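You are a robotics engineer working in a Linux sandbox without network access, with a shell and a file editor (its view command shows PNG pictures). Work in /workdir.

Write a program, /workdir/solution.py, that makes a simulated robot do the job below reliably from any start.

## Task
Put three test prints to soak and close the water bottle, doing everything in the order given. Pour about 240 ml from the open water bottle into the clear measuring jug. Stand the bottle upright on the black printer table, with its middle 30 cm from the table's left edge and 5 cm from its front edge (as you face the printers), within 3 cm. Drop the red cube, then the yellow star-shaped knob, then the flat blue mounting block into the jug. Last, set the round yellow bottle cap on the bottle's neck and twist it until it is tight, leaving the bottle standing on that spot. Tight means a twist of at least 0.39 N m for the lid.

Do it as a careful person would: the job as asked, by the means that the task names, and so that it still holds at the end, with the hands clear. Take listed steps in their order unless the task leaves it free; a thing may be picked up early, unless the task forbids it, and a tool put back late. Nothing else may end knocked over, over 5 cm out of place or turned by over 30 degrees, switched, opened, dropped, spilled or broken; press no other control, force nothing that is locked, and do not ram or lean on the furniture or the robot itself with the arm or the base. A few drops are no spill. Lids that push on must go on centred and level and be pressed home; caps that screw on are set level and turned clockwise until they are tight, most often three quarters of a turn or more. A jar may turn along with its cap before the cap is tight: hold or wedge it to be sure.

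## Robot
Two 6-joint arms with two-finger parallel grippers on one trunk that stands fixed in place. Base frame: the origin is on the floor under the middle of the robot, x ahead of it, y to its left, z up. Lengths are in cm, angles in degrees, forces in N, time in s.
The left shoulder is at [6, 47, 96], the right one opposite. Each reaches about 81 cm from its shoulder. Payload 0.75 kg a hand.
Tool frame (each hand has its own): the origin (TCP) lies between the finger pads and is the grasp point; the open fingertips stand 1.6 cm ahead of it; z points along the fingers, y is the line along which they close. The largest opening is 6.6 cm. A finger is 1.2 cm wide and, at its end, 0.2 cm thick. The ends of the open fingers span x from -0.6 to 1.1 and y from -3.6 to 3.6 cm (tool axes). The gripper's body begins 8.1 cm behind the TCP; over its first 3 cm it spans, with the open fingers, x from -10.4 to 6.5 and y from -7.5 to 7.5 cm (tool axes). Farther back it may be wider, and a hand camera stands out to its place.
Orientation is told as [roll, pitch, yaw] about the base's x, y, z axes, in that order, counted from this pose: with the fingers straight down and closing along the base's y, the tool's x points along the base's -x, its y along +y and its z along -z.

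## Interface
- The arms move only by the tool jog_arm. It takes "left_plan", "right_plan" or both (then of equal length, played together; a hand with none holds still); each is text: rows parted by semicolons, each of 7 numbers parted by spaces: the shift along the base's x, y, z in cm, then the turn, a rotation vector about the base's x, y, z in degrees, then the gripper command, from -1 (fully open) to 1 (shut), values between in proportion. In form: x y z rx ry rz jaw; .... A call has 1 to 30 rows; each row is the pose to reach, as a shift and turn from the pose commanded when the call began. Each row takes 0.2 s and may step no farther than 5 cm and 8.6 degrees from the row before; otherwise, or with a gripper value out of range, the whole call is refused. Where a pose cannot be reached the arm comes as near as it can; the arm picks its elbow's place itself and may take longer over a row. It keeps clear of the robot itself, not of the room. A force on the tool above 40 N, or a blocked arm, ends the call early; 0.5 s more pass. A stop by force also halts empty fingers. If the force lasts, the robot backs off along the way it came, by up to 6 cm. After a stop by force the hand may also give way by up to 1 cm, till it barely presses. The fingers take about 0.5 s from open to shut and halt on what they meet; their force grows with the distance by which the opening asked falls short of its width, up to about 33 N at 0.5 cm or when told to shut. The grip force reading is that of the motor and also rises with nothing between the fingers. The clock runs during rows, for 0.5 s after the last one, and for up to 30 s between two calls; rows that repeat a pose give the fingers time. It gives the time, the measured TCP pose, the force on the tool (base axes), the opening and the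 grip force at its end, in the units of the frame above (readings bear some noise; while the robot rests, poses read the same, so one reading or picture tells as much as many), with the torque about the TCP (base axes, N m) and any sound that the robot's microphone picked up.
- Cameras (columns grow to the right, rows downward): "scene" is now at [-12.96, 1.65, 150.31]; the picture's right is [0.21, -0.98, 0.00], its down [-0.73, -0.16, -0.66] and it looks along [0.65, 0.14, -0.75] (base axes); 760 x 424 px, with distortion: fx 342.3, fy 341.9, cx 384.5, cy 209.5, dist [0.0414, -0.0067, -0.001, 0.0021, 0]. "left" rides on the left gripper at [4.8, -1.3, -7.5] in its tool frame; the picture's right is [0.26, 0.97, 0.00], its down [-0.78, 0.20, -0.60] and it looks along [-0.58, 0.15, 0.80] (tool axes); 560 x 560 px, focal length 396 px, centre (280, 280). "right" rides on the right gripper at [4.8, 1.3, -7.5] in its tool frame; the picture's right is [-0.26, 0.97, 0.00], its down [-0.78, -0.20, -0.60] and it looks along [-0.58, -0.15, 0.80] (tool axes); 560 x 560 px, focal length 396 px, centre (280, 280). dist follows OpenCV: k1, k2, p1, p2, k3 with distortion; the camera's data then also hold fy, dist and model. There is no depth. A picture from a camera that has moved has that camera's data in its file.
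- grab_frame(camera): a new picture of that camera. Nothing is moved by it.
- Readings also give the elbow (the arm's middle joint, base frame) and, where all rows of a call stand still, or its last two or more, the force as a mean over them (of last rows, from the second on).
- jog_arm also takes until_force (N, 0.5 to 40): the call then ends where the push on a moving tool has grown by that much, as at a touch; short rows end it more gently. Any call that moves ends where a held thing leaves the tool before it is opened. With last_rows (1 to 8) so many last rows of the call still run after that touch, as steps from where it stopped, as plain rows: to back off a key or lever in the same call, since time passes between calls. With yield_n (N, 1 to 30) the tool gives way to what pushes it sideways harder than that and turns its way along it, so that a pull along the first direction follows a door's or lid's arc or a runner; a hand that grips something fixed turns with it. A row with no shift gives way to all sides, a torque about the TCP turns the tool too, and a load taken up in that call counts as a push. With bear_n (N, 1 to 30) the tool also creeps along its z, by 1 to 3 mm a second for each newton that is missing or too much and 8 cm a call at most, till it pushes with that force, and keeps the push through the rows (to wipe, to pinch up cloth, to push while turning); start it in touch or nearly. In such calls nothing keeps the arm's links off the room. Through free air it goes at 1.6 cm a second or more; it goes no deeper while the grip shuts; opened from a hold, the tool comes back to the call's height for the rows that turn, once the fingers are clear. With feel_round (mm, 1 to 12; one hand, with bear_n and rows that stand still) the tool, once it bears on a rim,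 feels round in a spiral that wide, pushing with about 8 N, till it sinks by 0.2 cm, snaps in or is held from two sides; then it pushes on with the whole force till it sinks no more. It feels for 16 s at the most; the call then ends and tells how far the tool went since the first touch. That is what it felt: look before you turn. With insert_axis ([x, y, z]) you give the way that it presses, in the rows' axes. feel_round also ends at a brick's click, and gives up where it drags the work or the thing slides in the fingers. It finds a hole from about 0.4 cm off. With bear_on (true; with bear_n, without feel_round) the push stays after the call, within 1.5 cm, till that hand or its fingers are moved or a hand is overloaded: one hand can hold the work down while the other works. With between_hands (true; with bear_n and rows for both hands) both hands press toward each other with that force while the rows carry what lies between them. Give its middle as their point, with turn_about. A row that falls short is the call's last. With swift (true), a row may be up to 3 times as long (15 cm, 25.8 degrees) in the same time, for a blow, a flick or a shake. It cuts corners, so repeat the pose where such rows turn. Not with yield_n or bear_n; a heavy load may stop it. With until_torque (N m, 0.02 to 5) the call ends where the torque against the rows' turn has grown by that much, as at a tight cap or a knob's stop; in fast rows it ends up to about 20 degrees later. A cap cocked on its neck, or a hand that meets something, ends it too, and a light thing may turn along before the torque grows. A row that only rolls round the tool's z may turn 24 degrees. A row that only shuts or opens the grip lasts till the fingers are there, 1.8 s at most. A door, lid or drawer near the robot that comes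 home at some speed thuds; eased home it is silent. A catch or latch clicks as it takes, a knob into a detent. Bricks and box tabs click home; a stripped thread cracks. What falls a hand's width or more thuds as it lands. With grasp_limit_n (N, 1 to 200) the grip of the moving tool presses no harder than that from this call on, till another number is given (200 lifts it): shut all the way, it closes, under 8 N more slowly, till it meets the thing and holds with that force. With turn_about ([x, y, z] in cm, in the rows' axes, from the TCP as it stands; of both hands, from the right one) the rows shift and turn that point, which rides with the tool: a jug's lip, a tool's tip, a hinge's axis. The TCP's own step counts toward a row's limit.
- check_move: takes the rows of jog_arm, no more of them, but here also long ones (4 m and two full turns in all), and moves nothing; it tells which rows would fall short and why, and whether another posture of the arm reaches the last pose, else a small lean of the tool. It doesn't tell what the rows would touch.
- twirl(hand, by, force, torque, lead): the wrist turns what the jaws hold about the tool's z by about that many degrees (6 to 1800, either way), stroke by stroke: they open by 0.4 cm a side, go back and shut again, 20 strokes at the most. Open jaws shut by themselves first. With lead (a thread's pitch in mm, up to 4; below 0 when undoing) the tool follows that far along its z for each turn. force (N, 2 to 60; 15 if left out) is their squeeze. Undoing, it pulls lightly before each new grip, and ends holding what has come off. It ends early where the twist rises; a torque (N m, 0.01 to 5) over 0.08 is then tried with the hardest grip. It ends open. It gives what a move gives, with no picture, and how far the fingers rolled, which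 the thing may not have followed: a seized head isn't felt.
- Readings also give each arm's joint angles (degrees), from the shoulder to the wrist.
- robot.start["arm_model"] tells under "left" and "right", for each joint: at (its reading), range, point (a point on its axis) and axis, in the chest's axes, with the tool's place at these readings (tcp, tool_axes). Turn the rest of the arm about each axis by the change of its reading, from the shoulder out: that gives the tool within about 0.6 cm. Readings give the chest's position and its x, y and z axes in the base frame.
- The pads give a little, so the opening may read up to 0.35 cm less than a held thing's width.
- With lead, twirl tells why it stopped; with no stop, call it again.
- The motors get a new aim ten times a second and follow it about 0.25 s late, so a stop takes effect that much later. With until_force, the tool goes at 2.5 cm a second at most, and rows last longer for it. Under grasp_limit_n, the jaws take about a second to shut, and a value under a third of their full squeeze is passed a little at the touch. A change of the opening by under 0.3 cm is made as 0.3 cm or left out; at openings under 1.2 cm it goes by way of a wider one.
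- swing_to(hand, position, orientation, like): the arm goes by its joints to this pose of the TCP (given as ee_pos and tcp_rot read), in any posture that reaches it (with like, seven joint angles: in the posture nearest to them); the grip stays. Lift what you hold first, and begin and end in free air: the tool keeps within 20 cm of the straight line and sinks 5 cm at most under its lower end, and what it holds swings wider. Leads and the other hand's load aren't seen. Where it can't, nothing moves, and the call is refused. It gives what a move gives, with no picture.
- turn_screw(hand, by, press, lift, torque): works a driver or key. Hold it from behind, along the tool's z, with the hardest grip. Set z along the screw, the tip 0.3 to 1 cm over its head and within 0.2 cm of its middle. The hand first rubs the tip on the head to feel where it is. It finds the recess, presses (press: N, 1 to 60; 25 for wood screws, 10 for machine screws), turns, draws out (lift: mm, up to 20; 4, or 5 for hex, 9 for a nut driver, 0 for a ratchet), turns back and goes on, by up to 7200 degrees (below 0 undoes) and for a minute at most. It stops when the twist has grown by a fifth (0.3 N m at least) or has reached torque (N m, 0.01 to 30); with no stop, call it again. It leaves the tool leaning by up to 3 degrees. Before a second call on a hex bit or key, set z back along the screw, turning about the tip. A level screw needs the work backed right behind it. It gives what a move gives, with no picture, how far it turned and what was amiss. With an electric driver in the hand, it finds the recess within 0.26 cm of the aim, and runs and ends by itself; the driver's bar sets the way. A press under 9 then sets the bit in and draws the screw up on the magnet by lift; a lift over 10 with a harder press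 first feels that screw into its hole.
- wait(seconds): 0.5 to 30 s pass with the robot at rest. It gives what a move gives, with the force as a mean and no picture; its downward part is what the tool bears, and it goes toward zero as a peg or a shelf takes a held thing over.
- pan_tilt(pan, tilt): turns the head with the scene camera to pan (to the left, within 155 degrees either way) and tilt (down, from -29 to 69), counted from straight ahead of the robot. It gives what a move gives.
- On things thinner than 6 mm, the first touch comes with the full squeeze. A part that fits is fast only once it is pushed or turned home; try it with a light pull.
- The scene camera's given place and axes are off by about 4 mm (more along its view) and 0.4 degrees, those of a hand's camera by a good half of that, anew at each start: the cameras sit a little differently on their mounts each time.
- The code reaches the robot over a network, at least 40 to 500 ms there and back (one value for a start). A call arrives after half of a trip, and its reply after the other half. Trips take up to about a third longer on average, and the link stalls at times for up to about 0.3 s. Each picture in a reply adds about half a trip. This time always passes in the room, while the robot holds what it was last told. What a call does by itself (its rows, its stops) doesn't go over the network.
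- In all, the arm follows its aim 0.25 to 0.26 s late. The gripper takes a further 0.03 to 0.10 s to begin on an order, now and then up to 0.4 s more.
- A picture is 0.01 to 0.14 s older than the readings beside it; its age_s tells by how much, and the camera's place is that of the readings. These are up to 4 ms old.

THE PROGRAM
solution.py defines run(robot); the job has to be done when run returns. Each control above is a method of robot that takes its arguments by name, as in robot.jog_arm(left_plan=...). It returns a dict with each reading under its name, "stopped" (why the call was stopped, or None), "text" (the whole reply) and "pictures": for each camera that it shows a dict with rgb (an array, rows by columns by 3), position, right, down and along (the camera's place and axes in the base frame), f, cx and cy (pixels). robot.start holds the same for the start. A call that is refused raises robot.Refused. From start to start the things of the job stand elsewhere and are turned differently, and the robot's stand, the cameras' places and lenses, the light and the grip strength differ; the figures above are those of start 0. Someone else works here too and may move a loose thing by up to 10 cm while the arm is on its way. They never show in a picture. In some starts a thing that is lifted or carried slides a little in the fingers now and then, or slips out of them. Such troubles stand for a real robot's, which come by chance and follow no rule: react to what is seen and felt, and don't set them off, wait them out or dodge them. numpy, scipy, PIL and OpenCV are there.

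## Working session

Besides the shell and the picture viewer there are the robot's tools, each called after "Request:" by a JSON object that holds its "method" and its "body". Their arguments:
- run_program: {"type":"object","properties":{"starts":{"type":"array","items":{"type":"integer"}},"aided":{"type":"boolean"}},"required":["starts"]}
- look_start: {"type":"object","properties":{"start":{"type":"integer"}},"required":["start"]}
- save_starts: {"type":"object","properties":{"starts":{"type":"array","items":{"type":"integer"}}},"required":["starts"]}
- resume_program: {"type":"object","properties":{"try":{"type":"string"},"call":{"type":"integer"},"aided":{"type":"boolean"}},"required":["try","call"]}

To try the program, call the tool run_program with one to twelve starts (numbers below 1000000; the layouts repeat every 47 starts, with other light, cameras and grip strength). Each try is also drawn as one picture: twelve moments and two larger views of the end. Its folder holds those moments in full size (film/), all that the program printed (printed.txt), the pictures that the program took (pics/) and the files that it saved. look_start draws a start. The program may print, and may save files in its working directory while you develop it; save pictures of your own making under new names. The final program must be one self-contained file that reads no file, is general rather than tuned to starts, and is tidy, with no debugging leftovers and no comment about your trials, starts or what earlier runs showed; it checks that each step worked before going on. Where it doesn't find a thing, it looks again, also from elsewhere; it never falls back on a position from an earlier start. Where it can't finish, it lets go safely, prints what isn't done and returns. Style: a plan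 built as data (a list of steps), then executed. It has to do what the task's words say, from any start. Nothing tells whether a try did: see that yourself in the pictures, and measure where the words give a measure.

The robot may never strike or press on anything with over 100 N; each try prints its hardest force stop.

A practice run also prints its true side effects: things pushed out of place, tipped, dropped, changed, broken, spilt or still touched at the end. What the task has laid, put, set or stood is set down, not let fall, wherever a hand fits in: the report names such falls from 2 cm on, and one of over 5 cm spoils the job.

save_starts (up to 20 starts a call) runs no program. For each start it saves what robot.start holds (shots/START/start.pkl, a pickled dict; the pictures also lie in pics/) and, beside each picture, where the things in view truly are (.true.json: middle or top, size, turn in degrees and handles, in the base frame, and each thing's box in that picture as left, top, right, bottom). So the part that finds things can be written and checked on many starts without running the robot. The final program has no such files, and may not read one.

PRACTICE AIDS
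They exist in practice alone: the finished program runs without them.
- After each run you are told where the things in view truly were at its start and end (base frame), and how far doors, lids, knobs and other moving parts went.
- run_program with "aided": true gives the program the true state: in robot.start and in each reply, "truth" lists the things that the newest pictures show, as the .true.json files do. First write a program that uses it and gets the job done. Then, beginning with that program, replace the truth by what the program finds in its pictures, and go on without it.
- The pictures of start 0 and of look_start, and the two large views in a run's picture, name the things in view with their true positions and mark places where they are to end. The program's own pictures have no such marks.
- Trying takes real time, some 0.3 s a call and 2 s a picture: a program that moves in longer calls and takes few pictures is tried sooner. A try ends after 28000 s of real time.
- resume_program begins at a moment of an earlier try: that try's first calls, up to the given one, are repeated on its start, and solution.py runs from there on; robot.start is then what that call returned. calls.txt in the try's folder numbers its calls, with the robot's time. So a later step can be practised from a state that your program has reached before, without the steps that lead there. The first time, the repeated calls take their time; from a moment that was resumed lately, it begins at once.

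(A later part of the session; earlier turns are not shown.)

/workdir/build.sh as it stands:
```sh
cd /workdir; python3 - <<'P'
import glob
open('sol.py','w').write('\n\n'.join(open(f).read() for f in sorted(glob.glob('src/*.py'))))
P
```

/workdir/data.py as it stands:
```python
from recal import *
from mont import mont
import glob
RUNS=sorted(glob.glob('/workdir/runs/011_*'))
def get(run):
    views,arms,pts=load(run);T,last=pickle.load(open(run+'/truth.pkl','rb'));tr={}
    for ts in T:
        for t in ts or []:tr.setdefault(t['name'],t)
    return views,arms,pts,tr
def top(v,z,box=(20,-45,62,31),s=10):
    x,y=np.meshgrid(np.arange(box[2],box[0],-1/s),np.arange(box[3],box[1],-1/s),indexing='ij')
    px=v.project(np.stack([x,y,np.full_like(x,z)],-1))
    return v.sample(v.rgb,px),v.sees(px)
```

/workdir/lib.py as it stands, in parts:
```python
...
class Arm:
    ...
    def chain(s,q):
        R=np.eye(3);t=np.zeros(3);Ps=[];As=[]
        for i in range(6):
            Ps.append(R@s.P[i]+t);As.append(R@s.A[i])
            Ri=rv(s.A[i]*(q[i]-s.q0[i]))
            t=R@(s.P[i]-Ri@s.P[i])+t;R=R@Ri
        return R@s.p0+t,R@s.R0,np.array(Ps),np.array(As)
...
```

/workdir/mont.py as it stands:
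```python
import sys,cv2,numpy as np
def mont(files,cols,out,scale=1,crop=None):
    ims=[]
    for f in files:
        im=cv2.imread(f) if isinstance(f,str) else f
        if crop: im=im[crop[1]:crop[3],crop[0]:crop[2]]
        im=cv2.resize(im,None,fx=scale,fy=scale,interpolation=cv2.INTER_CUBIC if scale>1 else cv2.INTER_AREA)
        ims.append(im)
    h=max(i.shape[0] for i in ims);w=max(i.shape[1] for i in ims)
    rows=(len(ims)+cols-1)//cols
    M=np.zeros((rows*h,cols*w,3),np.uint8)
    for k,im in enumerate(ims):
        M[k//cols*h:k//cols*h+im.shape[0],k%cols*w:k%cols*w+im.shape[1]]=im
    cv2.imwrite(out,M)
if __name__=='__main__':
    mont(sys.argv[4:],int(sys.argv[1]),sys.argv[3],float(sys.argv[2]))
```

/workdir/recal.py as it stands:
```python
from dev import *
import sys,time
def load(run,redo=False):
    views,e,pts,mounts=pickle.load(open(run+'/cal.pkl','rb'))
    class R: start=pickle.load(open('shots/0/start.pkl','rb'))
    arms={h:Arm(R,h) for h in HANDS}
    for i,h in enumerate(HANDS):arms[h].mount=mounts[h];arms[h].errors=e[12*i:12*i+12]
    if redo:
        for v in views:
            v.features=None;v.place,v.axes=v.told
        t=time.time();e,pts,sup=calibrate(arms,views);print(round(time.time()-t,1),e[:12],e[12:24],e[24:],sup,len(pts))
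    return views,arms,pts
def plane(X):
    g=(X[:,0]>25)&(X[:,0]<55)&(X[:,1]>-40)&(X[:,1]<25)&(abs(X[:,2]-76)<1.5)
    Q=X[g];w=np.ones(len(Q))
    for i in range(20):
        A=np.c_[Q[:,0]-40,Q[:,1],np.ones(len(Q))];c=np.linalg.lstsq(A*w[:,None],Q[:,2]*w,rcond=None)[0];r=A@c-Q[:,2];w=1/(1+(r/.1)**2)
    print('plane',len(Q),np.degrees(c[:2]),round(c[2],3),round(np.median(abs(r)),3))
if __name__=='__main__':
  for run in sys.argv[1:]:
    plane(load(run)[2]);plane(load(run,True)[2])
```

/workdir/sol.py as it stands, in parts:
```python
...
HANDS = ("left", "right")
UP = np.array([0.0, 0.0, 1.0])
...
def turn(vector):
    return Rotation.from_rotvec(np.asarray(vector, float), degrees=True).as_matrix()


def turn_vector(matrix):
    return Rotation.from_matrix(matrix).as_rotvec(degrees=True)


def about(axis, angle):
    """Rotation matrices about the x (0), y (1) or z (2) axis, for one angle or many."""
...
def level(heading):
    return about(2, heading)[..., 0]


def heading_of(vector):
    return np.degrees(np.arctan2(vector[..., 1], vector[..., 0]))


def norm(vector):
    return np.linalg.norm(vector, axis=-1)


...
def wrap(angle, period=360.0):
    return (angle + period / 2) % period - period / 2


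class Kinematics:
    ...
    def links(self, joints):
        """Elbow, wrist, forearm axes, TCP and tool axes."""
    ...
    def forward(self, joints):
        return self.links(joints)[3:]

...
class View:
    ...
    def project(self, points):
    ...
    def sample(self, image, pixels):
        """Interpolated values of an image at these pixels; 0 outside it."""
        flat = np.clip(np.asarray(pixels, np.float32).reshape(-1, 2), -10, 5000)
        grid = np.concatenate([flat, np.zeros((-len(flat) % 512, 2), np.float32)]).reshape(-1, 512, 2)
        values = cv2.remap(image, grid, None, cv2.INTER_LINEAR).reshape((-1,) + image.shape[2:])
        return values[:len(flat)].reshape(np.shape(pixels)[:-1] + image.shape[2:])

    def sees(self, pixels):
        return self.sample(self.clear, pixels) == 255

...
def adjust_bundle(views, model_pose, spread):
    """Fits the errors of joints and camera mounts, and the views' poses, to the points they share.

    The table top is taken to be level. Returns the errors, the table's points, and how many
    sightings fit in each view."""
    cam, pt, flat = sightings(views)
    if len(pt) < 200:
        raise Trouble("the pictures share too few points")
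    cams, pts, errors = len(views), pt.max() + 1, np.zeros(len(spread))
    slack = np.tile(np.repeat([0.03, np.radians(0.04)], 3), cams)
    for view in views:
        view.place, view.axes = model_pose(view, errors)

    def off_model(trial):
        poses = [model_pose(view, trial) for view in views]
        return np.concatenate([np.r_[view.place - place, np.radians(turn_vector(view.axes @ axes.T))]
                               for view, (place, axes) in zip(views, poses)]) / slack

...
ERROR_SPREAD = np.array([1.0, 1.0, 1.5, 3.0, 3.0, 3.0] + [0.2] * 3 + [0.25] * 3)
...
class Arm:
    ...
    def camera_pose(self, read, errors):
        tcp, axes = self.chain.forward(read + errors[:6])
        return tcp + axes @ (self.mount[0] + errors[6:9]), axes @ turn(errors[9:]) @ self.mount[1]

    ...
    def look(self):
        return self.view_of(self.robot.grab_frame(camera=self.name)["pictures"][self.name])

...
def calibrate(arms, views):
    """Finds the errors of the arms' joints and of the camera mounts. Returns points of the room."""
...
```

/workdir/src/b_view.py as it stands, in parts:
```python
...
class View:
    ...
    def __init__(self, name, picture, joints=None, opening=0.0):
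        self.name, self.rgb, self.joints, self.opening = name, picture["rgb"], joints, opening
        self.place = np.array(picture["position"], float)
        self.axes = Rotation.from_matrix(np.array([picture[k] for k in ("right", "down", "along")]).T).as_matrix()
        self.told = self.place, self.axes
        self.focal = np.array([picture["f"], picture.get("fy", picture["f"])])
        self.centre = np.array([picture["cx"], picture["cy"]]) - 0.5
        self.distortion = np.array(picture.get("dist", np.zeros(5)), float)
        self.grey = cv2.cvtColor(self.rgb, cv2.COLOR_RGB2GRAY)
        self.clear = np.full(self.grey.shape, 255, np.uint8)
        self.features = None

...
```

View /workdir/v/t.png

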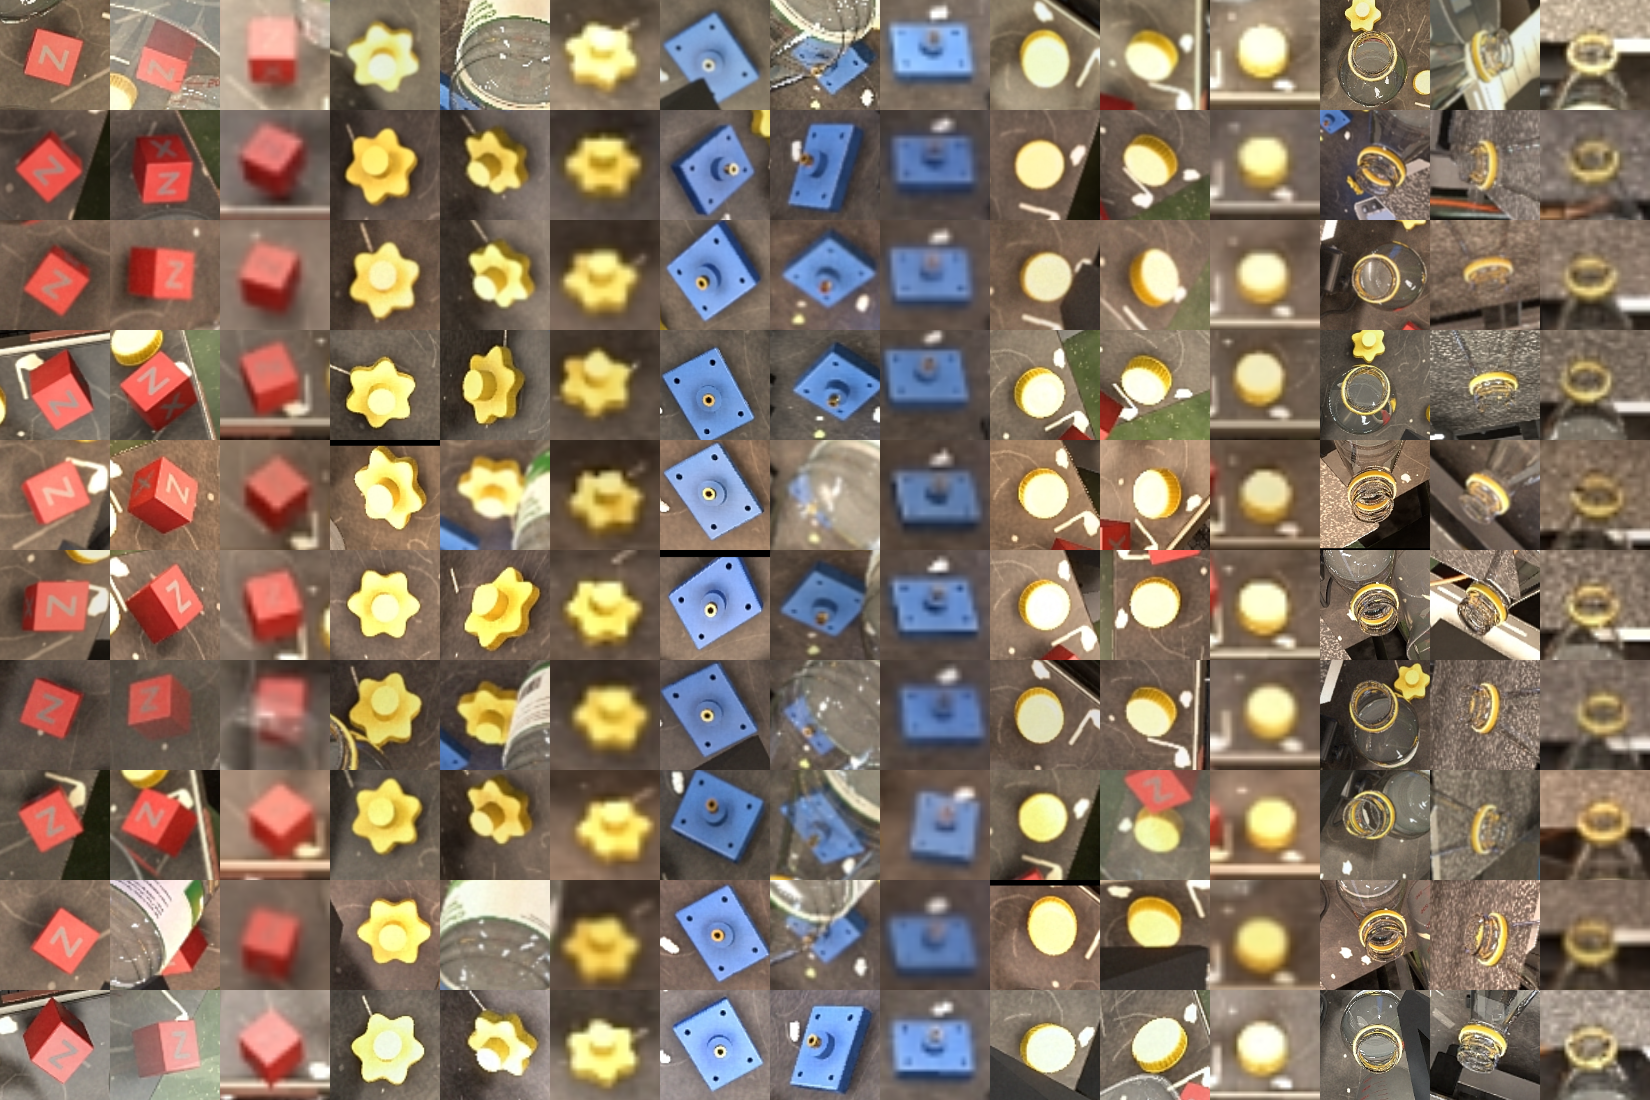

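```bash
cd /workdir && cat > t12.py <<'E'
from data import *
g=np.stack(np.meshgrid(np.arange(35,47,.5),np.arange(-30,15,.5),[76.]),-1).reshape(-1,3)
out={}
for r in RUNS:
    views,arms,pts,tr=get(r);row=[]
    for v in views:
        px=v.project(g);ok=v.sees(px)
        if ok.sum()<30:continue
        t=np.median(v.sample(v.rgb,px[ok]),0)+0.;row.append([np.log(t[0]/t[1]),np.log(t[2]/t[1]),t[1]])
        for n,dz in(('printed cube',1.2),('printed knob',0),('printed mount',-.4),('lid',.6)):
            c=np.array(tr[n]['centre'])+[0,0,dz];p=v.project(c+1.2*level(np.arange(0,360,30.)))
            if v.sees(p).all():
                q=np.median(v.sample(v.rgb,p),0)+3.;out.setdefault(n,[]).append([np.log(q[0]/q[1])-row[-1][0],np.log(q[2]/q[1])-row[-1][1],np.log(q[1]/t[1]),q[1]])
    row=np.array(row);print(r[-8:],row[0],row[1:9].mean(0),row[1:9].std(0),row[9:].mean(0),row[9:].std(0))
for n in out:print(n);print(np.percentile(out[n],[10,25,50,75,90,98],axis=0).T)
E
python3 t12.py
```

```text
1_start0 [  0.1   -0.14 141.  ] [  0.11  -0.18 121.5 ] [ 0.03  0.03 16.4 ] [  0.07  -0.18 135.12] [ 0.02  0.02 13.06]
_start17 [ 0.15 -0.08 86.  ] [ 0.18 -0.13 87.  ] [ 0.02  0.01 10.87] [ 0.14 -0.1  95.88] [ 0.01  0.02 11.07]
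_start21 [ 0.14 -0.09 91.  ] [ 0.19 -0.18 94.62] [ 0.01  0.01 10.83] [  0.12  -0.13 112.75] [ 0.02  0.02 10.1 ]
_start28 [ 0.1  -0.06 82.  ] [  0.06  -0.12 102.5 ] [ 0.01  0.02 10.45] [  0.08  -0.15 103.62] [0.01 0.03 7.16]
1_start3 [ 0.15 -0.2  93.  ] [  0.13  -0.16 122.62] [ 0.02  0.02 10.75] [  0.19  -0.23 134.12] [ 0.01  0.02 17.55]
_start31 [  0.09  -0.13 104.  ] [ 0.15 -0.18 93.12] [0.02 0.02 4.73] [  0.13  -0.15 119.25] [ 0.01  0.01 12.35]
_start33 [ 0.13 -0.11 90.  ] [ 0.13 -0.13 86.81] [ 0.02  0.01 10.68] [ 0.13 -0.13 95.06] [0.01 0.02 7.57]
_start40 [  0.24  -0.19 103.  ] [ 0.12 -0.16 94.  ] [ 0.02  0.01 12.48] [ 0.18 -0.18 92.56] [0.01 0.02 8.  ]
_start45 [ 0.15 -0.16 96.  ] [  0.12  -0.14 112.12] [0.02 0.01 6.95] [  0.17  -0.14 117.5 ] [0.01 0.02 9.35]
1_start9 [  0.05   0.01 107.  ] [  0.04  -0.08 108.  ] [0.01 0.04 6.96] [  0.06  -0.03 123.38] [ 0.02  0.03 16.36]
printed cube
[[  0.32   0.44   0.55   0.66   0.76   0.9 ]
 [ -0.01   0.01   0.03   0.05   0.07   0.1 ]
 [ -0.07   0.01   0.11   0.23   0.35   0.45]
 [ 88.15 103.12 119.   136.12 159.25 187.23]]
printed knob
[[ -0.13  -0.11  -0.07  -0.04  -0.01   0.05]
 [ -0.65  -0.56  -0.37  -0.19   0.01   0.09]
 [  0.52   0.66   0.79   0.9    1.01   1.08]
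 [195.7  220.   235.   254.   257.   258.  ]]
printed mount
[[ -0.5   -0.45  -0.38  -0.3   -0.09  -0.02]
 [  0.16   0.39   0.47   0.5    0.53   0.55]
 [  0.25   0.31   0.37   0.44   0.52   0.57]
 [124.   130.5  150.5  168.   179.8  196.  ]]
lid
[[ -0.17  -0.14  -0.12  -0.08  -0.05  -0.02]
 [ -0.33  -0.21  -0.1   -0.01   0.05   0.14]
 [  0.6    0.73   0.85   0.94   1.08   1.15]
 [218.2  239.75 252.   257.   258.   258.  ]]
```

```bash
cd /workdir && cat > src/e_find.py <<'E'
# ---------------------------------------------------------------- finding things

def ramp(values, zero, one):
    return np.clip((values - zero) / (one - zero), 0, 1)


def evidence(view, kind):
    """How much each pixel looks like this kind of surface, from 0 to 1."""
    if kind not in view.maps:
        red, green, blue = np.moveaxis(np.log(cv2.GaussianBlur(view.rgb.astype(np.float32), (0, 0), 0.7) + 6), -1, 0)
        if kind == "red":
            found = ramp(red - green, 0.25, 0.55) * ramp(green - blue, 0.5, 0.3)
        elif kind == "blue":
            found = ramp(blue - red, 0.0, 0.5)
        elif kind == "yellow":
            found = ramp(green - blue, 0.28, 0.65) * ramp(red - green, -0.14, -0.04) * ramp(red - green, 0.6, 0.4)
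        elif kind == "pale yellow":
            found = np.maximum(evidence(view, "yellow"), 0.9 * ramp(np.exp(np.minimum(red, green)), 150, 240))
        else:
            disc = cv2.getStructuringElement(cv2.MORPH_ELLIPSE, (9, 9))
            found = ramp(cv2.morphologyEx(green, cv2.MORPH_TOPHAT, disc), 0, 0.25)
        view.maps[kind] = found.astype(np.float32)
    return view.maps[kind]


def rectangle(length, width):
    def radius(angle):
        return 0.5 / np.maximum(np.abs(np.cos(np.radians(angle))) / length, np.abs(np.sin(np.radians(angle))) / width)
    return radius


def star(middle, lobe):
    return lambda angle: middle + lobe * np.cos(np.radians(6 * angle))


def circle(radius):
    return lambda angle: np.full(np.shape(angle), radius)


def spouted(radius, spout):
    return lambda angle: radius + spout / (1 + (wrap(angle - 180) / 19) ** 2) ** 1.5


class Outline:
    """The part by which a thing is known: an upright prism between two heights, of one colour."""

    def __init__(self, kind, radius, low, high, symmetry=0):
        self.kind, self.radius, self.low, self.high, self.symmetry = kind, radius, low, high, symmetry

    def probes(self, view, foot, heading, step):
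        """Pairs of points just inside and just outside the edge that this view would see."""
        angle = np.arange(0, 360, 7.5)
        inward = np.array([1, 0, -1])[:, None, None] * UP - level(angle + heading)
        edge = (foot + self.radius(angle)[:, None] * level(angle + heading)
                + np.linspace(self.low, self.high, 3)[:, None, None] * UP)
        if self.kind == "line":
            return np.vstack([edge[1], edge[1]]), np.vstack([edge[1] + 0.6 * inward[1], edge[1] - 0.6 * inward[1]])
        inward[..., 2] *= min(1, (self.high - self.low) / (2 * step))
        inner, outer = (edge + step * inward).reshape(-1, 3), (edge - step * inward).reshape(-1, 3)
        sight = outer - view.place
        heights = foot[2] + np.linspace(self.low, self.high, 13)[:, None]
        with np.errstate(all="ignore"):
            crossing = (view.place + sight * ((heights - view.place[2]) / sight[:, 2])[..., None] - foot)[..., :2]
            free = (norm(crossing) > self.radius(heading_of(crossing) - heading)).all(0)
        return inner[free], outer[free]

    def contrast(self, view, foot, heading, step, shifts):
        """For each shift of the thing: summed contrast across its edge, and how much of the edge is seen."""
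        inner, outer = (view.project(points + shifts[:, None]) for points in self.probes(view, foot, heading, step))
        if not inner.size:
            return np.zeros((2, len(shifts)))
        seen, image = view.sees(inner) & view.sees(outer), evidence(view, self.kind)
        return np.array([((view.sample(image, inner) - view.sample(image, outer)) * seen).mean(1), seen.mean(1)])

    def guesses(self, views, region, height, count):
        """The likeliest places in a region (lowest and highest x, y), by a rough look."""
        cells = np.stack(np.meshgrid(*(np.arange(a, b, 0.25) for a, b in zip(*region)), [height], indexing="ij"), -1)[:, :, 0]
        radii = self.radius(np.arange(360.0))
        away = norm(np.indices((65, 65)).T - 32) * 0.25
        inside = np.abs(away - radii.min()) < 0.2 if self.kind == "line" else away < radii.min()
        around = (np.abs(away - radii.max() - 0.8) < 0.3) | (self.kind == "line") & (np.abs(away - radii.min() + 0.8) < 0.3)
        kernel, total, seen = inside / inside.sum() - around / around.sum(), 0, 0.7
        for view in views:
            pixels = view.project(cells + UP * (self.low + self.high) / 2)
            visible = view.sees(pixels)
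            total, seen = total + view.sample(evidence(view, self.kind), pixels) * visible, seen + visible
        score = cv2.filter2D(total / seen, -1, kernel, borderType=cv2.BORDER_CONSTANT)
        peaks = score == ndimage.maximum_filter(score, 9)
        return cells[peaks][np.argsort(-score[peaks])[:count]]

    def fit(self, views, foot, steps=(0.3, 0.15, 0.07)):
        """The place and heading near a guess that fit the pictures best, and how well (0 to 1)."""
        views = [v for v in views if v.sees(v.project(foot + self.high * UP + 1.5 * level(np.arange(0, 360, 60)))).any()
                 or self.kind == "line"]
        headings = np.arange(0, max(self.symmetry, 1), 15.0)
        heading, quality = 0.0, 0.0
        for step in steps if views else ():
            shifts = step * np.stack(np.meshgrid(np.arange(-3, 4), np.arange(-3, 4), [0]), -1).reshape(-1, 3)
            total, seen = np.sum([[self.contrast(v, foot, h, step, shifts) for h in headings] for v in views], 0).swapaxes(0, 1)
            score = total / np.maximum(seen, 0.7)
            weight = np.maximum(score - score.max() + 0.03 * abs(score.max()) + 1e-9, 0)
            best = headings[score.max(1).argmax()]
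            heading = best + weight.sum(1) @ wrap(headings - best, self.symmetry or 360) / weight.sum()
            foot, quality = foot + weight.sum(0) @ shifts / weight.sum(), max(quality, score.max())
            headings = heading + (np.arange(-2, 3) * 15 * step if self.symmetry else np.zeros(1))
        return foot, heading, quality

    def search(self, views, region, height):
        rough = [self.fit(views, foot, (0.3,)) for foot in self.guesses(views, region, height, 4)]
        return self.fit(views, max(rough, key=lambda found: found[2])[0])


OUTLINES = {
    "bottle": Outline("yellow", circle(1.58), 19.7, 20.15),
    "jug": Outline("line", spouted(5.9, 1.15), 14.4, 14.4, 360),
    "cube": Outline("red", rectangle(3, 3), 0, 3, 90),
    "knob": Outline("pale yellow", star(2.08, 0.32), 0, 1.2, 60),
    "mount": Outline("blue", rectangle(5, 4), 0, 0.9, 180),
    "cap": Outline("pale yellow", circle(1.6), 0, 1.3),
}
E
sed -i 's/        self.features = None$/        self.features, self.maps = None, {}/' src/b_view.py; sh build.sh
cat >> data.py <<'E'
NAMES={'bottle':'water bottle','jug':'measuring jug','cube':'printed cube','knob':'printed knob','mount':'printed mount','cap':'lid'}
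def true_pose(tr,n):
    t=tr[NAMES[n]];c=np.array(t['centre'],float);c[2]=76
    if n=='jug':c-=1.45*level(t['yaw'])
    return c,t['yaw']
_get=get
def get(run):
    r=_get(run)
    for v in r[0]:v.maps={}
    return r
E
cat > t13.py <<'E'
from data import *
for r in RUNS:
    views,arms,pts,tr=get(r);z=np.median(pts[:,2]);o=r[-8:]
    for n,O in OUTLINES.items():
        t=time.time();f,h,q=O.search(views[1:],((24,-45),(60,30)),z);c,y=true_pose(tr,n)
        o+=f" |{n[:2]} {f[0]-c[0]:5.2f} {f[1]-c[1]:5.2f} {wrap(h-y,O.symmetry) if O.symmetry else 0:3.0f} q{q:.2f} {time.time()-t:.1f}"
    print(o)
E
python3 t13.py
```

```text
1_start0 |bo 11.05 -42.80   0 q0.31 0.1 |ju  0.09  0.09   0 q0.53 1.0 |cu  0.13  0.16   1 q0.73 0.4 |kn  0.18  0.21   0 q0.56 0.3 |mo  0.43  0.18   0 q0.70 0.6 |ca  0.18 -0.02   0 q0.76 0.1
_start17 |bo  0.36  0.14   0 q0.55 0.1 |ju  0.42  0.17  -0 q0.52 1.1 |cu  0.36  0.02  -1 q0.87 0.4 |kn  0.29  0.03  -1 q0.75 0.2 |mo  0.43  0.02   0 q0.83 0.5 |ca  0.18  0.03   0 q0.81 0.1
_start21 |bo -0.18  0.23   0 q0.37 0.1 |ju -0.42  0.18   1 q0.52 1.0 |cu -0.40  0.14   2 q0.84 0.4 |kn -0.15  0.22   0 q0.57 0.3 |mo  0.15  0.22   0 q0.74 0.5 |ca -0.29  0.08   0 q0.76 0.1
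_start28 |bo  0.38  0.54   0 q0.38 0.1 |ju  0.23  0.48   1 q0.54 1.0 |cu  0.52  0.40   0 q0.82 0.4 |kn  0.69  0.59   2 q0.58 0.3 |mo  0.75  0.52   0 q0.70 0.5 |ca  0.61  0.40   0 q0.82 0.1
1_start3 |bo  0.02 -0.18   0 q0.38 0.1 |ju  0.21 -0.10   1 q0.54 1.0 |cu -0.02 -0.12  -0 q0.67 0.4 |kn -0.15 -0.13  -1 q0.63 0.2 |mo  0.05 -0.22   0 q0.62 0.3 |ca -0.12 -0.10   0 q0.74 0.1
_start31 |bo  0.09  0.17   0 q0.41 0.1 |ju  0.05  0.32   0 q0.44 1.0 |cu  0.01  0.17   0 q0.83 0.3 |kn  0.02  0.03  -0 q0.65 0.3 |mo  0.10  0.01   0 q0.59 0.4 |ca  0.07  0.04   0 q0.69 0.1
_start33 |bo  0.07 -0.42   0 q0.44 0.1 |ju  0.31 -0.39   0 q0.53 1.0 |cu  0.35 -0.50  -0 q0.65 0.4 |kn  0.02 -0.43  -0 q0.62 0.3 |mo  0.12 -0.40  -1 q0.69 0.5 |ca  0.25 -0.35   0 q0.79 0.1
_start40 |bo  0.50 -0.52   0 q0.51 0.1 |ju  0.73 -0.34   0 q0.58 1.0 |cu  0.44 -0.38  -1 q0.85 0.4 |kn  0.11 -0.66  -1 q0.61 0.3 |mo  0.23 -0.75  -0 q0.74 0.5 |ca  0.11 -0.43   0 q0.76 0.1
_start45 |bo -0.51  0.25   0 q0.45 0.1 |ju -0.60  0.32   0 q0.46 1.0 |cu -0.67  0.17   0 q0.78 0.4 |kn -0.59  0.24  -0 q0.56 0.3 |mo -0.39  0.16   1 q0.63 0.4 |ca -0.69  0.09   0 q0.80 0.1
1_start9 |bo 16.20 -19.68   0 q0.25 0.1 |ju -0.23  0.16  -0 q0.61 1.1 |cu -0.24  0.16  -0 q0.71 0.3 |kn -0.25  0.19  -1 q0.67 0.3 |mo -0.18  0.15   0 q0.72 0.5 |ca -0.15  0.19   0 q0.82 0.1
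```

```bash
cd /workdir && cat > t14.py <<'E'
from data import *
ims=[]
for r in RUNS[:8]:
    views,arms,pts,tr=get(r)
    for h in HANDS:
        vs=[v for v in views if v.name==h];a=arms[h]
        med=np.median([v.rgb for v in vs],0).astype(np.uint8);v=vs[0]
        v.place,v.axes=a.camera_pose(v.joints,a.errors);tcp,ax=a.chain.forward(v.joints+a.errors[:6])
        print(r[-8:],h,a.errors,v.opening)
        for s in(-1,1):
            p=v.project(tcp+np.array([[-.6,s*3.3,1.6],[.6,s*3.3,1.6]])@ax.T);c=np.round(p.mean(0))
            g=np.linspace(-45,45,181);im=v.sample(med,np.stack(np.meshgrid(g,g),-1)+c)[...,::-1].copy()
            im=np.clip(im*1.8,0,255).astype(np.uint8)
            for q in p:cv2.circle(im,tuple(np.round((q-c+45)*2).astype(int).tolist()),2,(0,0,255),-1)
            ims.append(im)
mont(ims,8,'v/t.png',1)
E
python3 t14.py
```

```text
1_start0 left [-0.96 -0.45  0.22  2.24  0.06 -1.02  0.02 -0.01 -0.12  0.09 -0.19  0.01] 6.6
1_start0 right [ 0.73 -0.24  0.28 -1.03 -1.56  4.37 -0.05 -0.06  0.17  0.11 -0.1   0.04] 6.6
_start17 left [ 0.37  0.41 -0.35 -1.86 -0.37  0.64  0.24 -0.33 -0.41 -0.05  0.11  0.03] 6.59
_start17 right [ 0.67  0.26 -0.43 -1.71 -1.12  0.25  0.04  0.18  0.41 -0.11 -0.13 -0.02] 6.59
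_start21 left [-1.29 -0.18  0.33  1.93  1.83  1.36 -0.22  0.18  0.07 -0.04 -0.27 -0.02] 6.61
_start21 right [ 1.04  0.37 -0.54 -1.18 -1.02 -1.07 -0.08 -0.06 -0.08 -0.03 -0.04 -0.  ] 6.61
_start28 left [-1.13 -0.12  0.23  0.96  0.07 -0.32 -0.15  0.1   0.1   0.07  0.2  -0.01] 6.59
_start28 right [-0.07 -0.23  0.23  2.31 -3.18 -1.19 -0.44 -0.36  0.48 -0.23  0.02  0.02] 6.59
1_start3 left [ 0.47  0.5  -0.77 -0.29 -0.26 -0.58 -0.39  0.16  0.37  0.21 -0.18 -0.  ] 6.59
1_start3 right [-0.79  0.    0.35  1.34  0.31  0.63 -0.2   0.07  0.17 -0.08  0.19 -0.01] 6.59
_start31 left [ 1.06  0.56 -0.31 -4.01  0.57  0.07  0.07  0.12 -0.03  0.1  -0.08 -0.02] 6.61
_start31 right [ 0.69  0.08 -0.33 -1.32 -0.01  0.54 -0.38 -0.03  0.42 -0.29 -0.01 -0.  ] 6.61
_start33 left [-0.97 -0.4   0.18  4.28 -1.99  2.14 -0.24 -0.01  0.18  0.1   0.11 -0.  ] 6.6
_start33 right [-1.48 -0.3   0.03  2.71  0.55 -1.79  0.08 -0.33  0.16  0.17  0.04  0.03] 6.6
_start40 left [ 1.7   0.94 -0.34 -3.34 -2.4   1.46 -0.06 -0.19  0.33 -0.17  0.1   0.02] 6.59
_start40 right [-0.79  0.32 -0.46  0.04  1.25 -4.86 -0.03 -0.04  0.33 -0.08 -0.03 -0.03] 6.59
```

View /workdir/v/t.png

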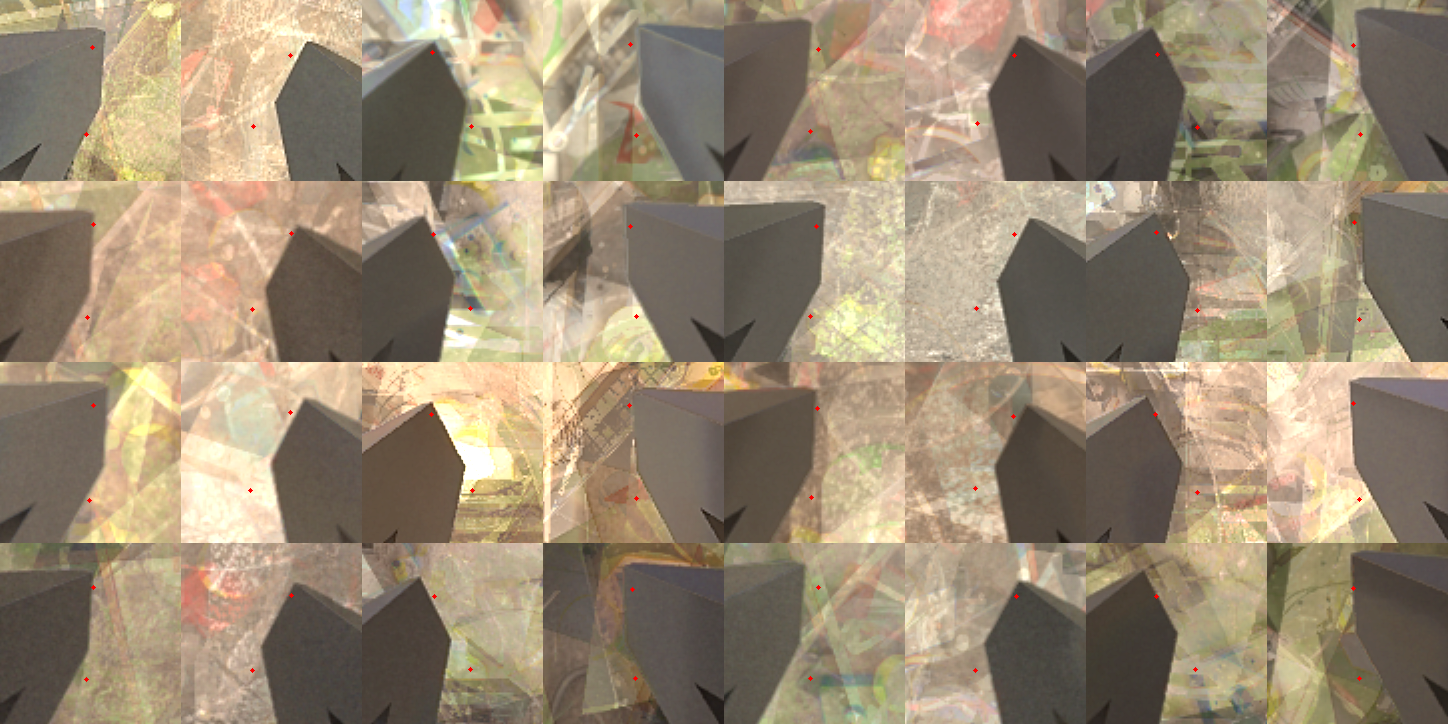

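```bash
cd /workdir && cat > t15.py <<'E'
from data import *
import sol,re,inspect
src=inspect.getsource(sol.adjust_bundle).replace('[0.03, np.radians(0.04)]','[0.5, np.radians(0.6)]')
exec(src,sol.__dict__)
out=[]
for r in RUNS:
    views,arms,pts,tr=get(r)
    e,pts,sup=calibrate(arms,views);z=np.median(pts[:,2])
    A=[];B=[]
    for n in('cube','knob','cap','mount'):
        c,y=true_pose(tr,n);O=OUTLINES[n];f,h,q=O.search(views[1:],((c[0]-4,c[1]-4),(c[0]+4,c[1]+4)),z)
        A.append(f);B.append(c)
    # scale from rim height
    c,y=true_pose(tr,'jug');O=OUTLINES['jug'];f,h,q=O.search(views[1:],((c[0]-9,c[1]-9),(c[0]+9,c[1]+9)),z);A.append(f);B.append(c)
    A=np.array(A);B=np.array(B)
    def T(p,X):return (X-A.mean(0))@about(2,p[2]).T*(1+p[3])+A.mean(0)+[p[0],p[1],76-z]
    s=least_squares(lambda p:(T(p,A)-B)[:,:2].ravel(),np.zeros(4));print(r[-8:],s.x[:3],'scale %.4f'%s.x[3],s.fun)
    for v in views:v.place,v.axes=T(s.x,v.place),about(2,s.x[2])@v.axes
    for h in HANDS:
        out.append((r,h,arms[h].mount,[(v.joints,v.place,v.axes,n) for v,n in zip(views,sup) if v.name==h]))
pickle.dump(out,open('truecams.pkl','wb'))
E
python3 t15.py; cat > t16.py <<'E'
from data import *
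D=pickle.load(open('truecams.pkl','rb'));_,arms,_,_=get(RUNS[0])
for r,h,m,V in D:
    a=arms[h];a.mount=m;V=[v for v in V if v[3]>200]
    def res(e):
        o=[]
        for q,p,R,n in V:
            P_,R_=a.camera_pose(q,e);o.append(np.r_[p-P_,turn_vector(R@R_.T)])
        return np.array(o)
    s=least_squares(lambda e:np.r_[res(e).ravel()/.05,e/ERROR_SPREAD],np.zeros(12));x=res(s.x)
    print(r[-8:],h[0],s.x,x.mean(0),x.std(0))
E
python3 t16.py
```

```text
1_start0 [-0.01  0.07 -0.49] scale 0.0002 [-0.03  0.05 -0.11  0.03 -0.02 -0.07  0.08  0.    0.07 -0.  ]
_start17 [-0.3   0.11  0.1 ] scale -0.0034 [ 0.02 -0.08 -0.08  0.02 -0.1  -0.03  0.09  0.04  0.07  0.05]
_start21 [ 0.14 -0.05 -0.77] scale -0.0053 [-0.06 -0.03 -0.07  0.01 -0.08  0.02  0.12  0.01  0.09 -0.01]
_start28 [-0.45 -0.33 -0.7 ] scale -0.0047 [ 0.01  0.02  0.05  0.02  0.06 -0.   -0.07 -0.04 -0.05 -0.  ]
1_start3 [-0.15  0.02  0.14] scale -0.0064 [-0.03 -0.03 -0.11  0.06 -0.08  0.01  0.13 -0.02  0.1  -0.02]
_start31 [-0.12 -0.04  0.22] scale -0.0141 [-0.05  0.   -0.1  -0.02  0.09 -0.06  0.03  0.03  0.03  0.04]
_start33 [-0.07  0.33  0.59] scale 0.0042 [ 0.03 -0.02 -0.12 -0.01  0.1  -0.    0.04 -0.01 -0.05  0.04]
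_start40 [-0.44  0.42  1.17] scale -0.0121 [ 0.03 -0.03 -0.1   0.03 -0.19 -0.    0.15  0.02  0.11 -0.01]
_start45 [ 0.26 -0.25 -0.38] scale -0.0075 [-0.03 -0.06 -0.06  0.07 -0.07 -0.08  0.06  0.02  0.1   0.05]
1_start9 [ 0.29 -0.19  0.1 ] scale 0.0022 [-0.01  0.02 -0.02  0.01  0.04  0.02  0.01 -0.03 -0.02 -0.02]
1_start0 l [-0.75 -0.34  0.14  2.47  0.08 -1.33  0.01  0.18 -0.03  0.09 -0.15 -0.01] [ 0.22  0.19  0.01 -0.09  0.14 -0.18] [0.11 0.06 0.06 0.2  0.12 0.07]
1_start0 r [ 0.61 -0.39  0.61 -1.01 -1.58  4.76 -0.16 -0.01  0.12 -0.03 -0.07  0.03] [-0.24  0.12 -0.01 -0.09 -0.08 -0.13] [0.09 0.11 0.09 0.09 0.14 0.06]
_start17 l [ 0.6   0.15 -0.03 -1.89 -0.43  0.89  0.18 -0.38 -0.3  -0.01  0.09  0.04] [-0.13 -0.07 -0.03  0.03 -0.07  0.08] [0.06 0.06 0.03 0.09 0.06 0.04]
_start17 r [ 0.87  0.04 -0.16 -1.75 -1.11  0.37 -0.05  0.19  0.44 -0.16 -0.11 -0.02] [-0.11  0.06 -0.01 -0.09 -0.01 -0.06] [0.05 0.04 0.05 0.07 0.14 0.02]
_start21 l [-1.09  0.17 -0.19  1.92  1.93  0.73 -0.32  0.38  0.14 -0.14 -0.18 -0.04] [ 0.34  0.18  0.07 -0.08  0.13 -0.2 ] [0.13 0.19 0.09 0.2  0.17 0.11]
_start21 r [ 0.66  0.18 -0.36 -1.29 -1.04 -0.65 -0.27  0.01 -0.08 -0.16 -0.   -0.01] [-0.33  0.22 -0.01 -0.06 -0.18 -0.21] [0.13 0.13 0.06 0.19 0.13 0.08]
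_start28 l [-0.36  0.13 -0.07  0.97  0.14 -0.38 -0.19  0.14  0.1   0.07  0.19 -0.01] [ 0.08  0.01  0.03 -0.02  0.03 -0.04] [0.03 0.05 0.04 0.03 0.06 0.04]
_start28 r [-0.27 -1.27  1.51  2.32 -3.36 -0.65 -0.54 -0.21  0.25 -0.37  0.07  0.  ] [-0.5   0.04 -0.15 -0.01 -0.18 -0.21] [0.13 0.23 0.29 0.16 0.19 0.11]
1_start3 l [ 0.4   0.13 -0.48 -0.34 -0.3  -0.41 -0.41  0.09  0.41  0.19 -0.19  0.  ] [-0.16 -0.08 -0.05  0.03 -0.07  0.09] [0.07 0.09 0.05 0.08 0.09 0.06]
1_start3 r [-0.57  0.04  0.22  1.21  0.32  0.54 -0.23  0.06  0.24 -0.06  0.2  -0.01] [ 0.03  0.02  0.03  0.02 -0.05 -0.02] [0.05 0.06 0.06 0.12 0.07 0.04]
_start31 l [ 1.24  0.76 -0.53 -4.09  0.7   0.42 -0.15  0.03  0.19  0.16 -0.16 -0.  ] [-0.12 -0.29  0.07  0.15 -0.06  0.16] [0.17 0.11 0.12 0.15 0.16 0.06]
_start31 r [ 0.7  -0.04 -0.21 -1.21  0.08  0.43 -0.46 -0.13  0.6  -0.23 -0.04  0.  ] [ 0.08 -0.    0.03 -0.05  0.1   0.05] [0.07 0.05 0.05 0.13 0.08 0.04]
_start33 l [-1.12 -1.08  1.14  4.3  -2.25  2.46 -0.06 -0.14  0.09  0.13  0.08  0.  ] [-0.26  0.05 -0.14 -0.02 -0.12  0.09] [0.14 0.2  0.17 0.1  0.09 0.11]
_start33 r [-0.98 -0.17 -0.08  2.75  0.46 -1.87  0.13 -0.34  0.23  0.2   0.05  0.04] [ 0.09 -0.12 -0.04  0.1   0.    0.07] [0.08 0.06 0.03 0.07 0.11 0.04]
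_start40 l [ 1.49  0.14  0.68 -3.66 -2.59  2.37 -0.02 -0.56  0.32 -0.05 -0.02  0.06] [-0.54 -0.29 -0.12  0.13 -0.33  0.36] [0.22 0.23 0.12 0.39 0.27 0.17]
_start40 r [-0.07  0.6  -0.99 -0.    1.37 -5.32 -0.02 -0.17  0.55  0.06 -0.02 -0.01] [ 0.32 -0.06  0.08  0.01  0.15  0.15] [0.08 0.15 0.14 0.13 0.1  0.06]
_start45 l [ 0.35  1.29 -1.63 -2.63  3.27  0.23 -0.62  0.11  0.42 -0.08  0.04  0.  ] [ 0.27 -0.09  0.14  0.06  0.11 -0.07] [0.15 0.24 0.2  0.08 0.08 0.12]
_start45 r [ 0.72  0.68 -0.56 -2.8   1.25  1.25 -0.17  0.08 -0.08  0.03  0.04 -0.01] [ 0.07  0.11  0.09 -0.05 -0.02 -0.02] [0.09 0.07 0.1  0.08 0.06 0.05]
1_start9 l [ 0.73  0.57 -0.42 -2.88  0.73 -2.26  0.1  -0.1  -0.27 -0.17  0.09  0.03] [ 0.08 -0.06  0.06  0.04  0.01  0.  ] [0.06 0.11 0.08 0.03 0.02 0.05]
1_start9 r [-0.82 -0.18 -0.19  2.23  0.55  0.29  0.04 -0.04  0.23  0.38 -0.09  0.01] [ 0.19 -0.16 -0.02  0.07  0.12  0.14] [0.09 0.08 0.07 0.13 0.08 0.07]
```

```bash
cd /workdir && cat > t16.py <<'E'
from data import *
import copy
D=pickle.load(open('truecams.pkl','rb'));_,arms,_,_=get(RUNS[0])
groups={'none':0,'base':3,'tilt':2,'len':3,'gain':6,'flex':3,'tool':3,'sin':12}
def pose(a,q,e,x):
    c=a.chain;keep=c.shoulder,c.upper,c.fore,c.hand;q=q.copy()
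    if 'base' in x:c.shoulder=c.shoulder+x['base']
    if 'len' in x:c.upper+=x['len'][0];c.fore+=x['len'][1];c.hand+=x['len'][2]
    if 'gain' in x:q=q+x['gain']*q/60
    if 'sin' in x:q=q+x['sin'][:6]*np.sin(np.radians(q))+x['sin'][6:]*np.cos(np.radians(q))
    if 'flex' in x:
        el,wr,fo,tcp,ax=c.links(q);h=lambda p,o:norm((p-o)[:2]);q[1]+=x['flex'][0]*h(wr,c.shoulder)/30;q[2]+=x['flex'][1]*h((wr+tcp)/2,el)/30;q[4]+=x['flex'][2]*h(tcp,wr)/20*np.cos(np.radians(q[3]))
    p,R=a.camera_pose(q,e)
    if 'tilt' in x:T=turn([*x['tilt'],0]);p=T@(p-c.shoulder)+c.shoulder;R=T@R
    c.shoulder,c.upper,c.fore,c.hand=keep
    return p,R
for gs in([],['base'],['tilt'],['len'],['gain'],['flex'],['sin'],['base','tilt'],['base','len'],['base','gain'],['base','flex']):
    tot=[];X=[]
    for r,h,m,V in D:
        a=arms[h];a.mount=m;V=[v for v in V if v[3]>200]
        def res(e):
            x={};k=12
            for g in gs:x[g]=e[k:k+groups[g]];k+=groups[g]
            o=[]
            for q,p,R,n in V:
                P_,R_=pose(a,q,e[:12],x);o.append(np.r_[p-P_,turn_vector(R@R_.T)])
            return np.array(o)
        n=sum(groups[g] for g in gs);sp=np.r_[ERROR_SPREAD,np.full(n,.4)]
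        s=least_squares(lambda e:np.r_[res(e).ravel()/.05,e/sp],np.zeros(12+n),method='lm');tot.append(res(s.x));X.append(s.x)
    tot=np.vstack(tot);X=np.array(X);print(gs,np.sqrt((tot**2).mean(0))*10,'mean',X.mean(0)[12:],'sd',X.std(0)[6:])
    if gs==['base']:print(X[:,12:].reshape(-1,6))
E
python3 t16.py
```

```text
[] [2.73 1.91 1.37 1.64 1.75 1.64] mean [] sd [0.22 0.22 0.24 0.17 0.11 0.02]
['base'] [0.44 0.5  0.65 0.82 0.72 0.37] mean [-0.06 -0.05 -0.02] sd [0.18 0.16 0.24 0.14 0.12 0.02 0.6  0.31 0.07]
[[ 0.51  0.39  0.02 -0.54  0.18  0.09]
 [-0.31 -0.14 -0.04 -0.22  0.12 -0.01]
 [ 0.87  0.32  0.03 -0.65  0.48 -0.08]
 [ 0.22 -0.01  0.02 -1.16 -0.12  0.06]
 [-0.35 -0.21 -0.15  0.05  0.03  0.05]
 [-0.18 -0.74 -0.04  0.18  0.01  0.01]
 [-0.78  0.28 -0.06  0.21 -0.21 -0.1 ]
 [-1.33 -0.58 -0.15  0.71 -0.05 -0.01]
 [ 0.85 -0.45 -0.1   0.15  0.25  0.06]
 [ 0.24 -0.18  0.04  0.37 -0.33  0.  ]]
['tilt'] [1.63 1.48 1.65 0.82 0.77 0.74] mean [ 0.02 -0.07] sd [0.2  0.16 0.23 0.2  0.12 0.02 0.32 0.47]
['len'] [2.34 1.93 0.85 1.68 1.62 1.58] mean [0.   0.01 0.15] sd [0.21 0.22 0.07 0.17 0.11 0.02 0.24 0.23 0.27]
['gain'] [2.51 1.88 1.22 1.67 1.51 1.57] mean [-0.09 -0.06 -0.08 -0.01  0.03 -0.01] sd [0.21 0.21 0.25 0.18 0.11 0.02 0.16 0.41 0.31 0.14 0.21 0.04]
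['flex'] [2.57 2.   1.24 1.66 1.64 1.62] mean [0.03 0.   0.05] sd [0.21 0.21 0.24 0.18 0.11 0.02 0.22 0.29 0.5 ]
['sin'] [2.25 1.64 1.32 1.4  1.32 1.26] mean [-0.11 -0.11  0.03  0.01  0.17 -0.08  0.13 -0.02  0.08 -0.08 -0.   -0.04] sd [0.21 0.21 0.26 0.19 0.12 0.02 0.36 0.31 0.32 0.16 0.95 0.24 0.36 1.68 0.26 0.3  0.12 0.12]
['base', 'tilt'] [0.17 0.2  0.21 0.23 0.23 0.24] mean [-0.03 -0.02 -0.01  0.02 -0.04] sd [0.18 0.16 0.23 0.13 0.12 0.02 0.56 0.24 0.06 0.17 0.26]
['base', 'len'] [0.41 0.47 0.54 0.82 0.71 0.36] mean [ 0.01 -0.1  -0.01 -0.09 -0.08  0.06] sd [0.2  0.17 0.06 0.14 0.12 0.02 0.55 0.45 0.07 0.14 0.13 0.24]
['base', 'gain'] [0.39 0.48 0.61 0.51 0.42 0.34] mean [-0.04 -0.07 -0.05 -0.03 -0.11 -0.14  0.   -0.02 -0.  ] sd [0.18 0.16 0.25 0.14 0.12 0.02 0.59 0.35 0.11 0.06 0.11 0.16 0.14 0.08 0.01]
['base', 'flex'] [0.44 0.47 0.64 0.73 0.69 0.37] mean [-0.05 -0.05 -0.02  0.03  0.    0.02] sd [0.18 0.16 0.24 0.15 0.12 0.02 0.6  0.32 0.07 0.07 0.27 0.17]
```

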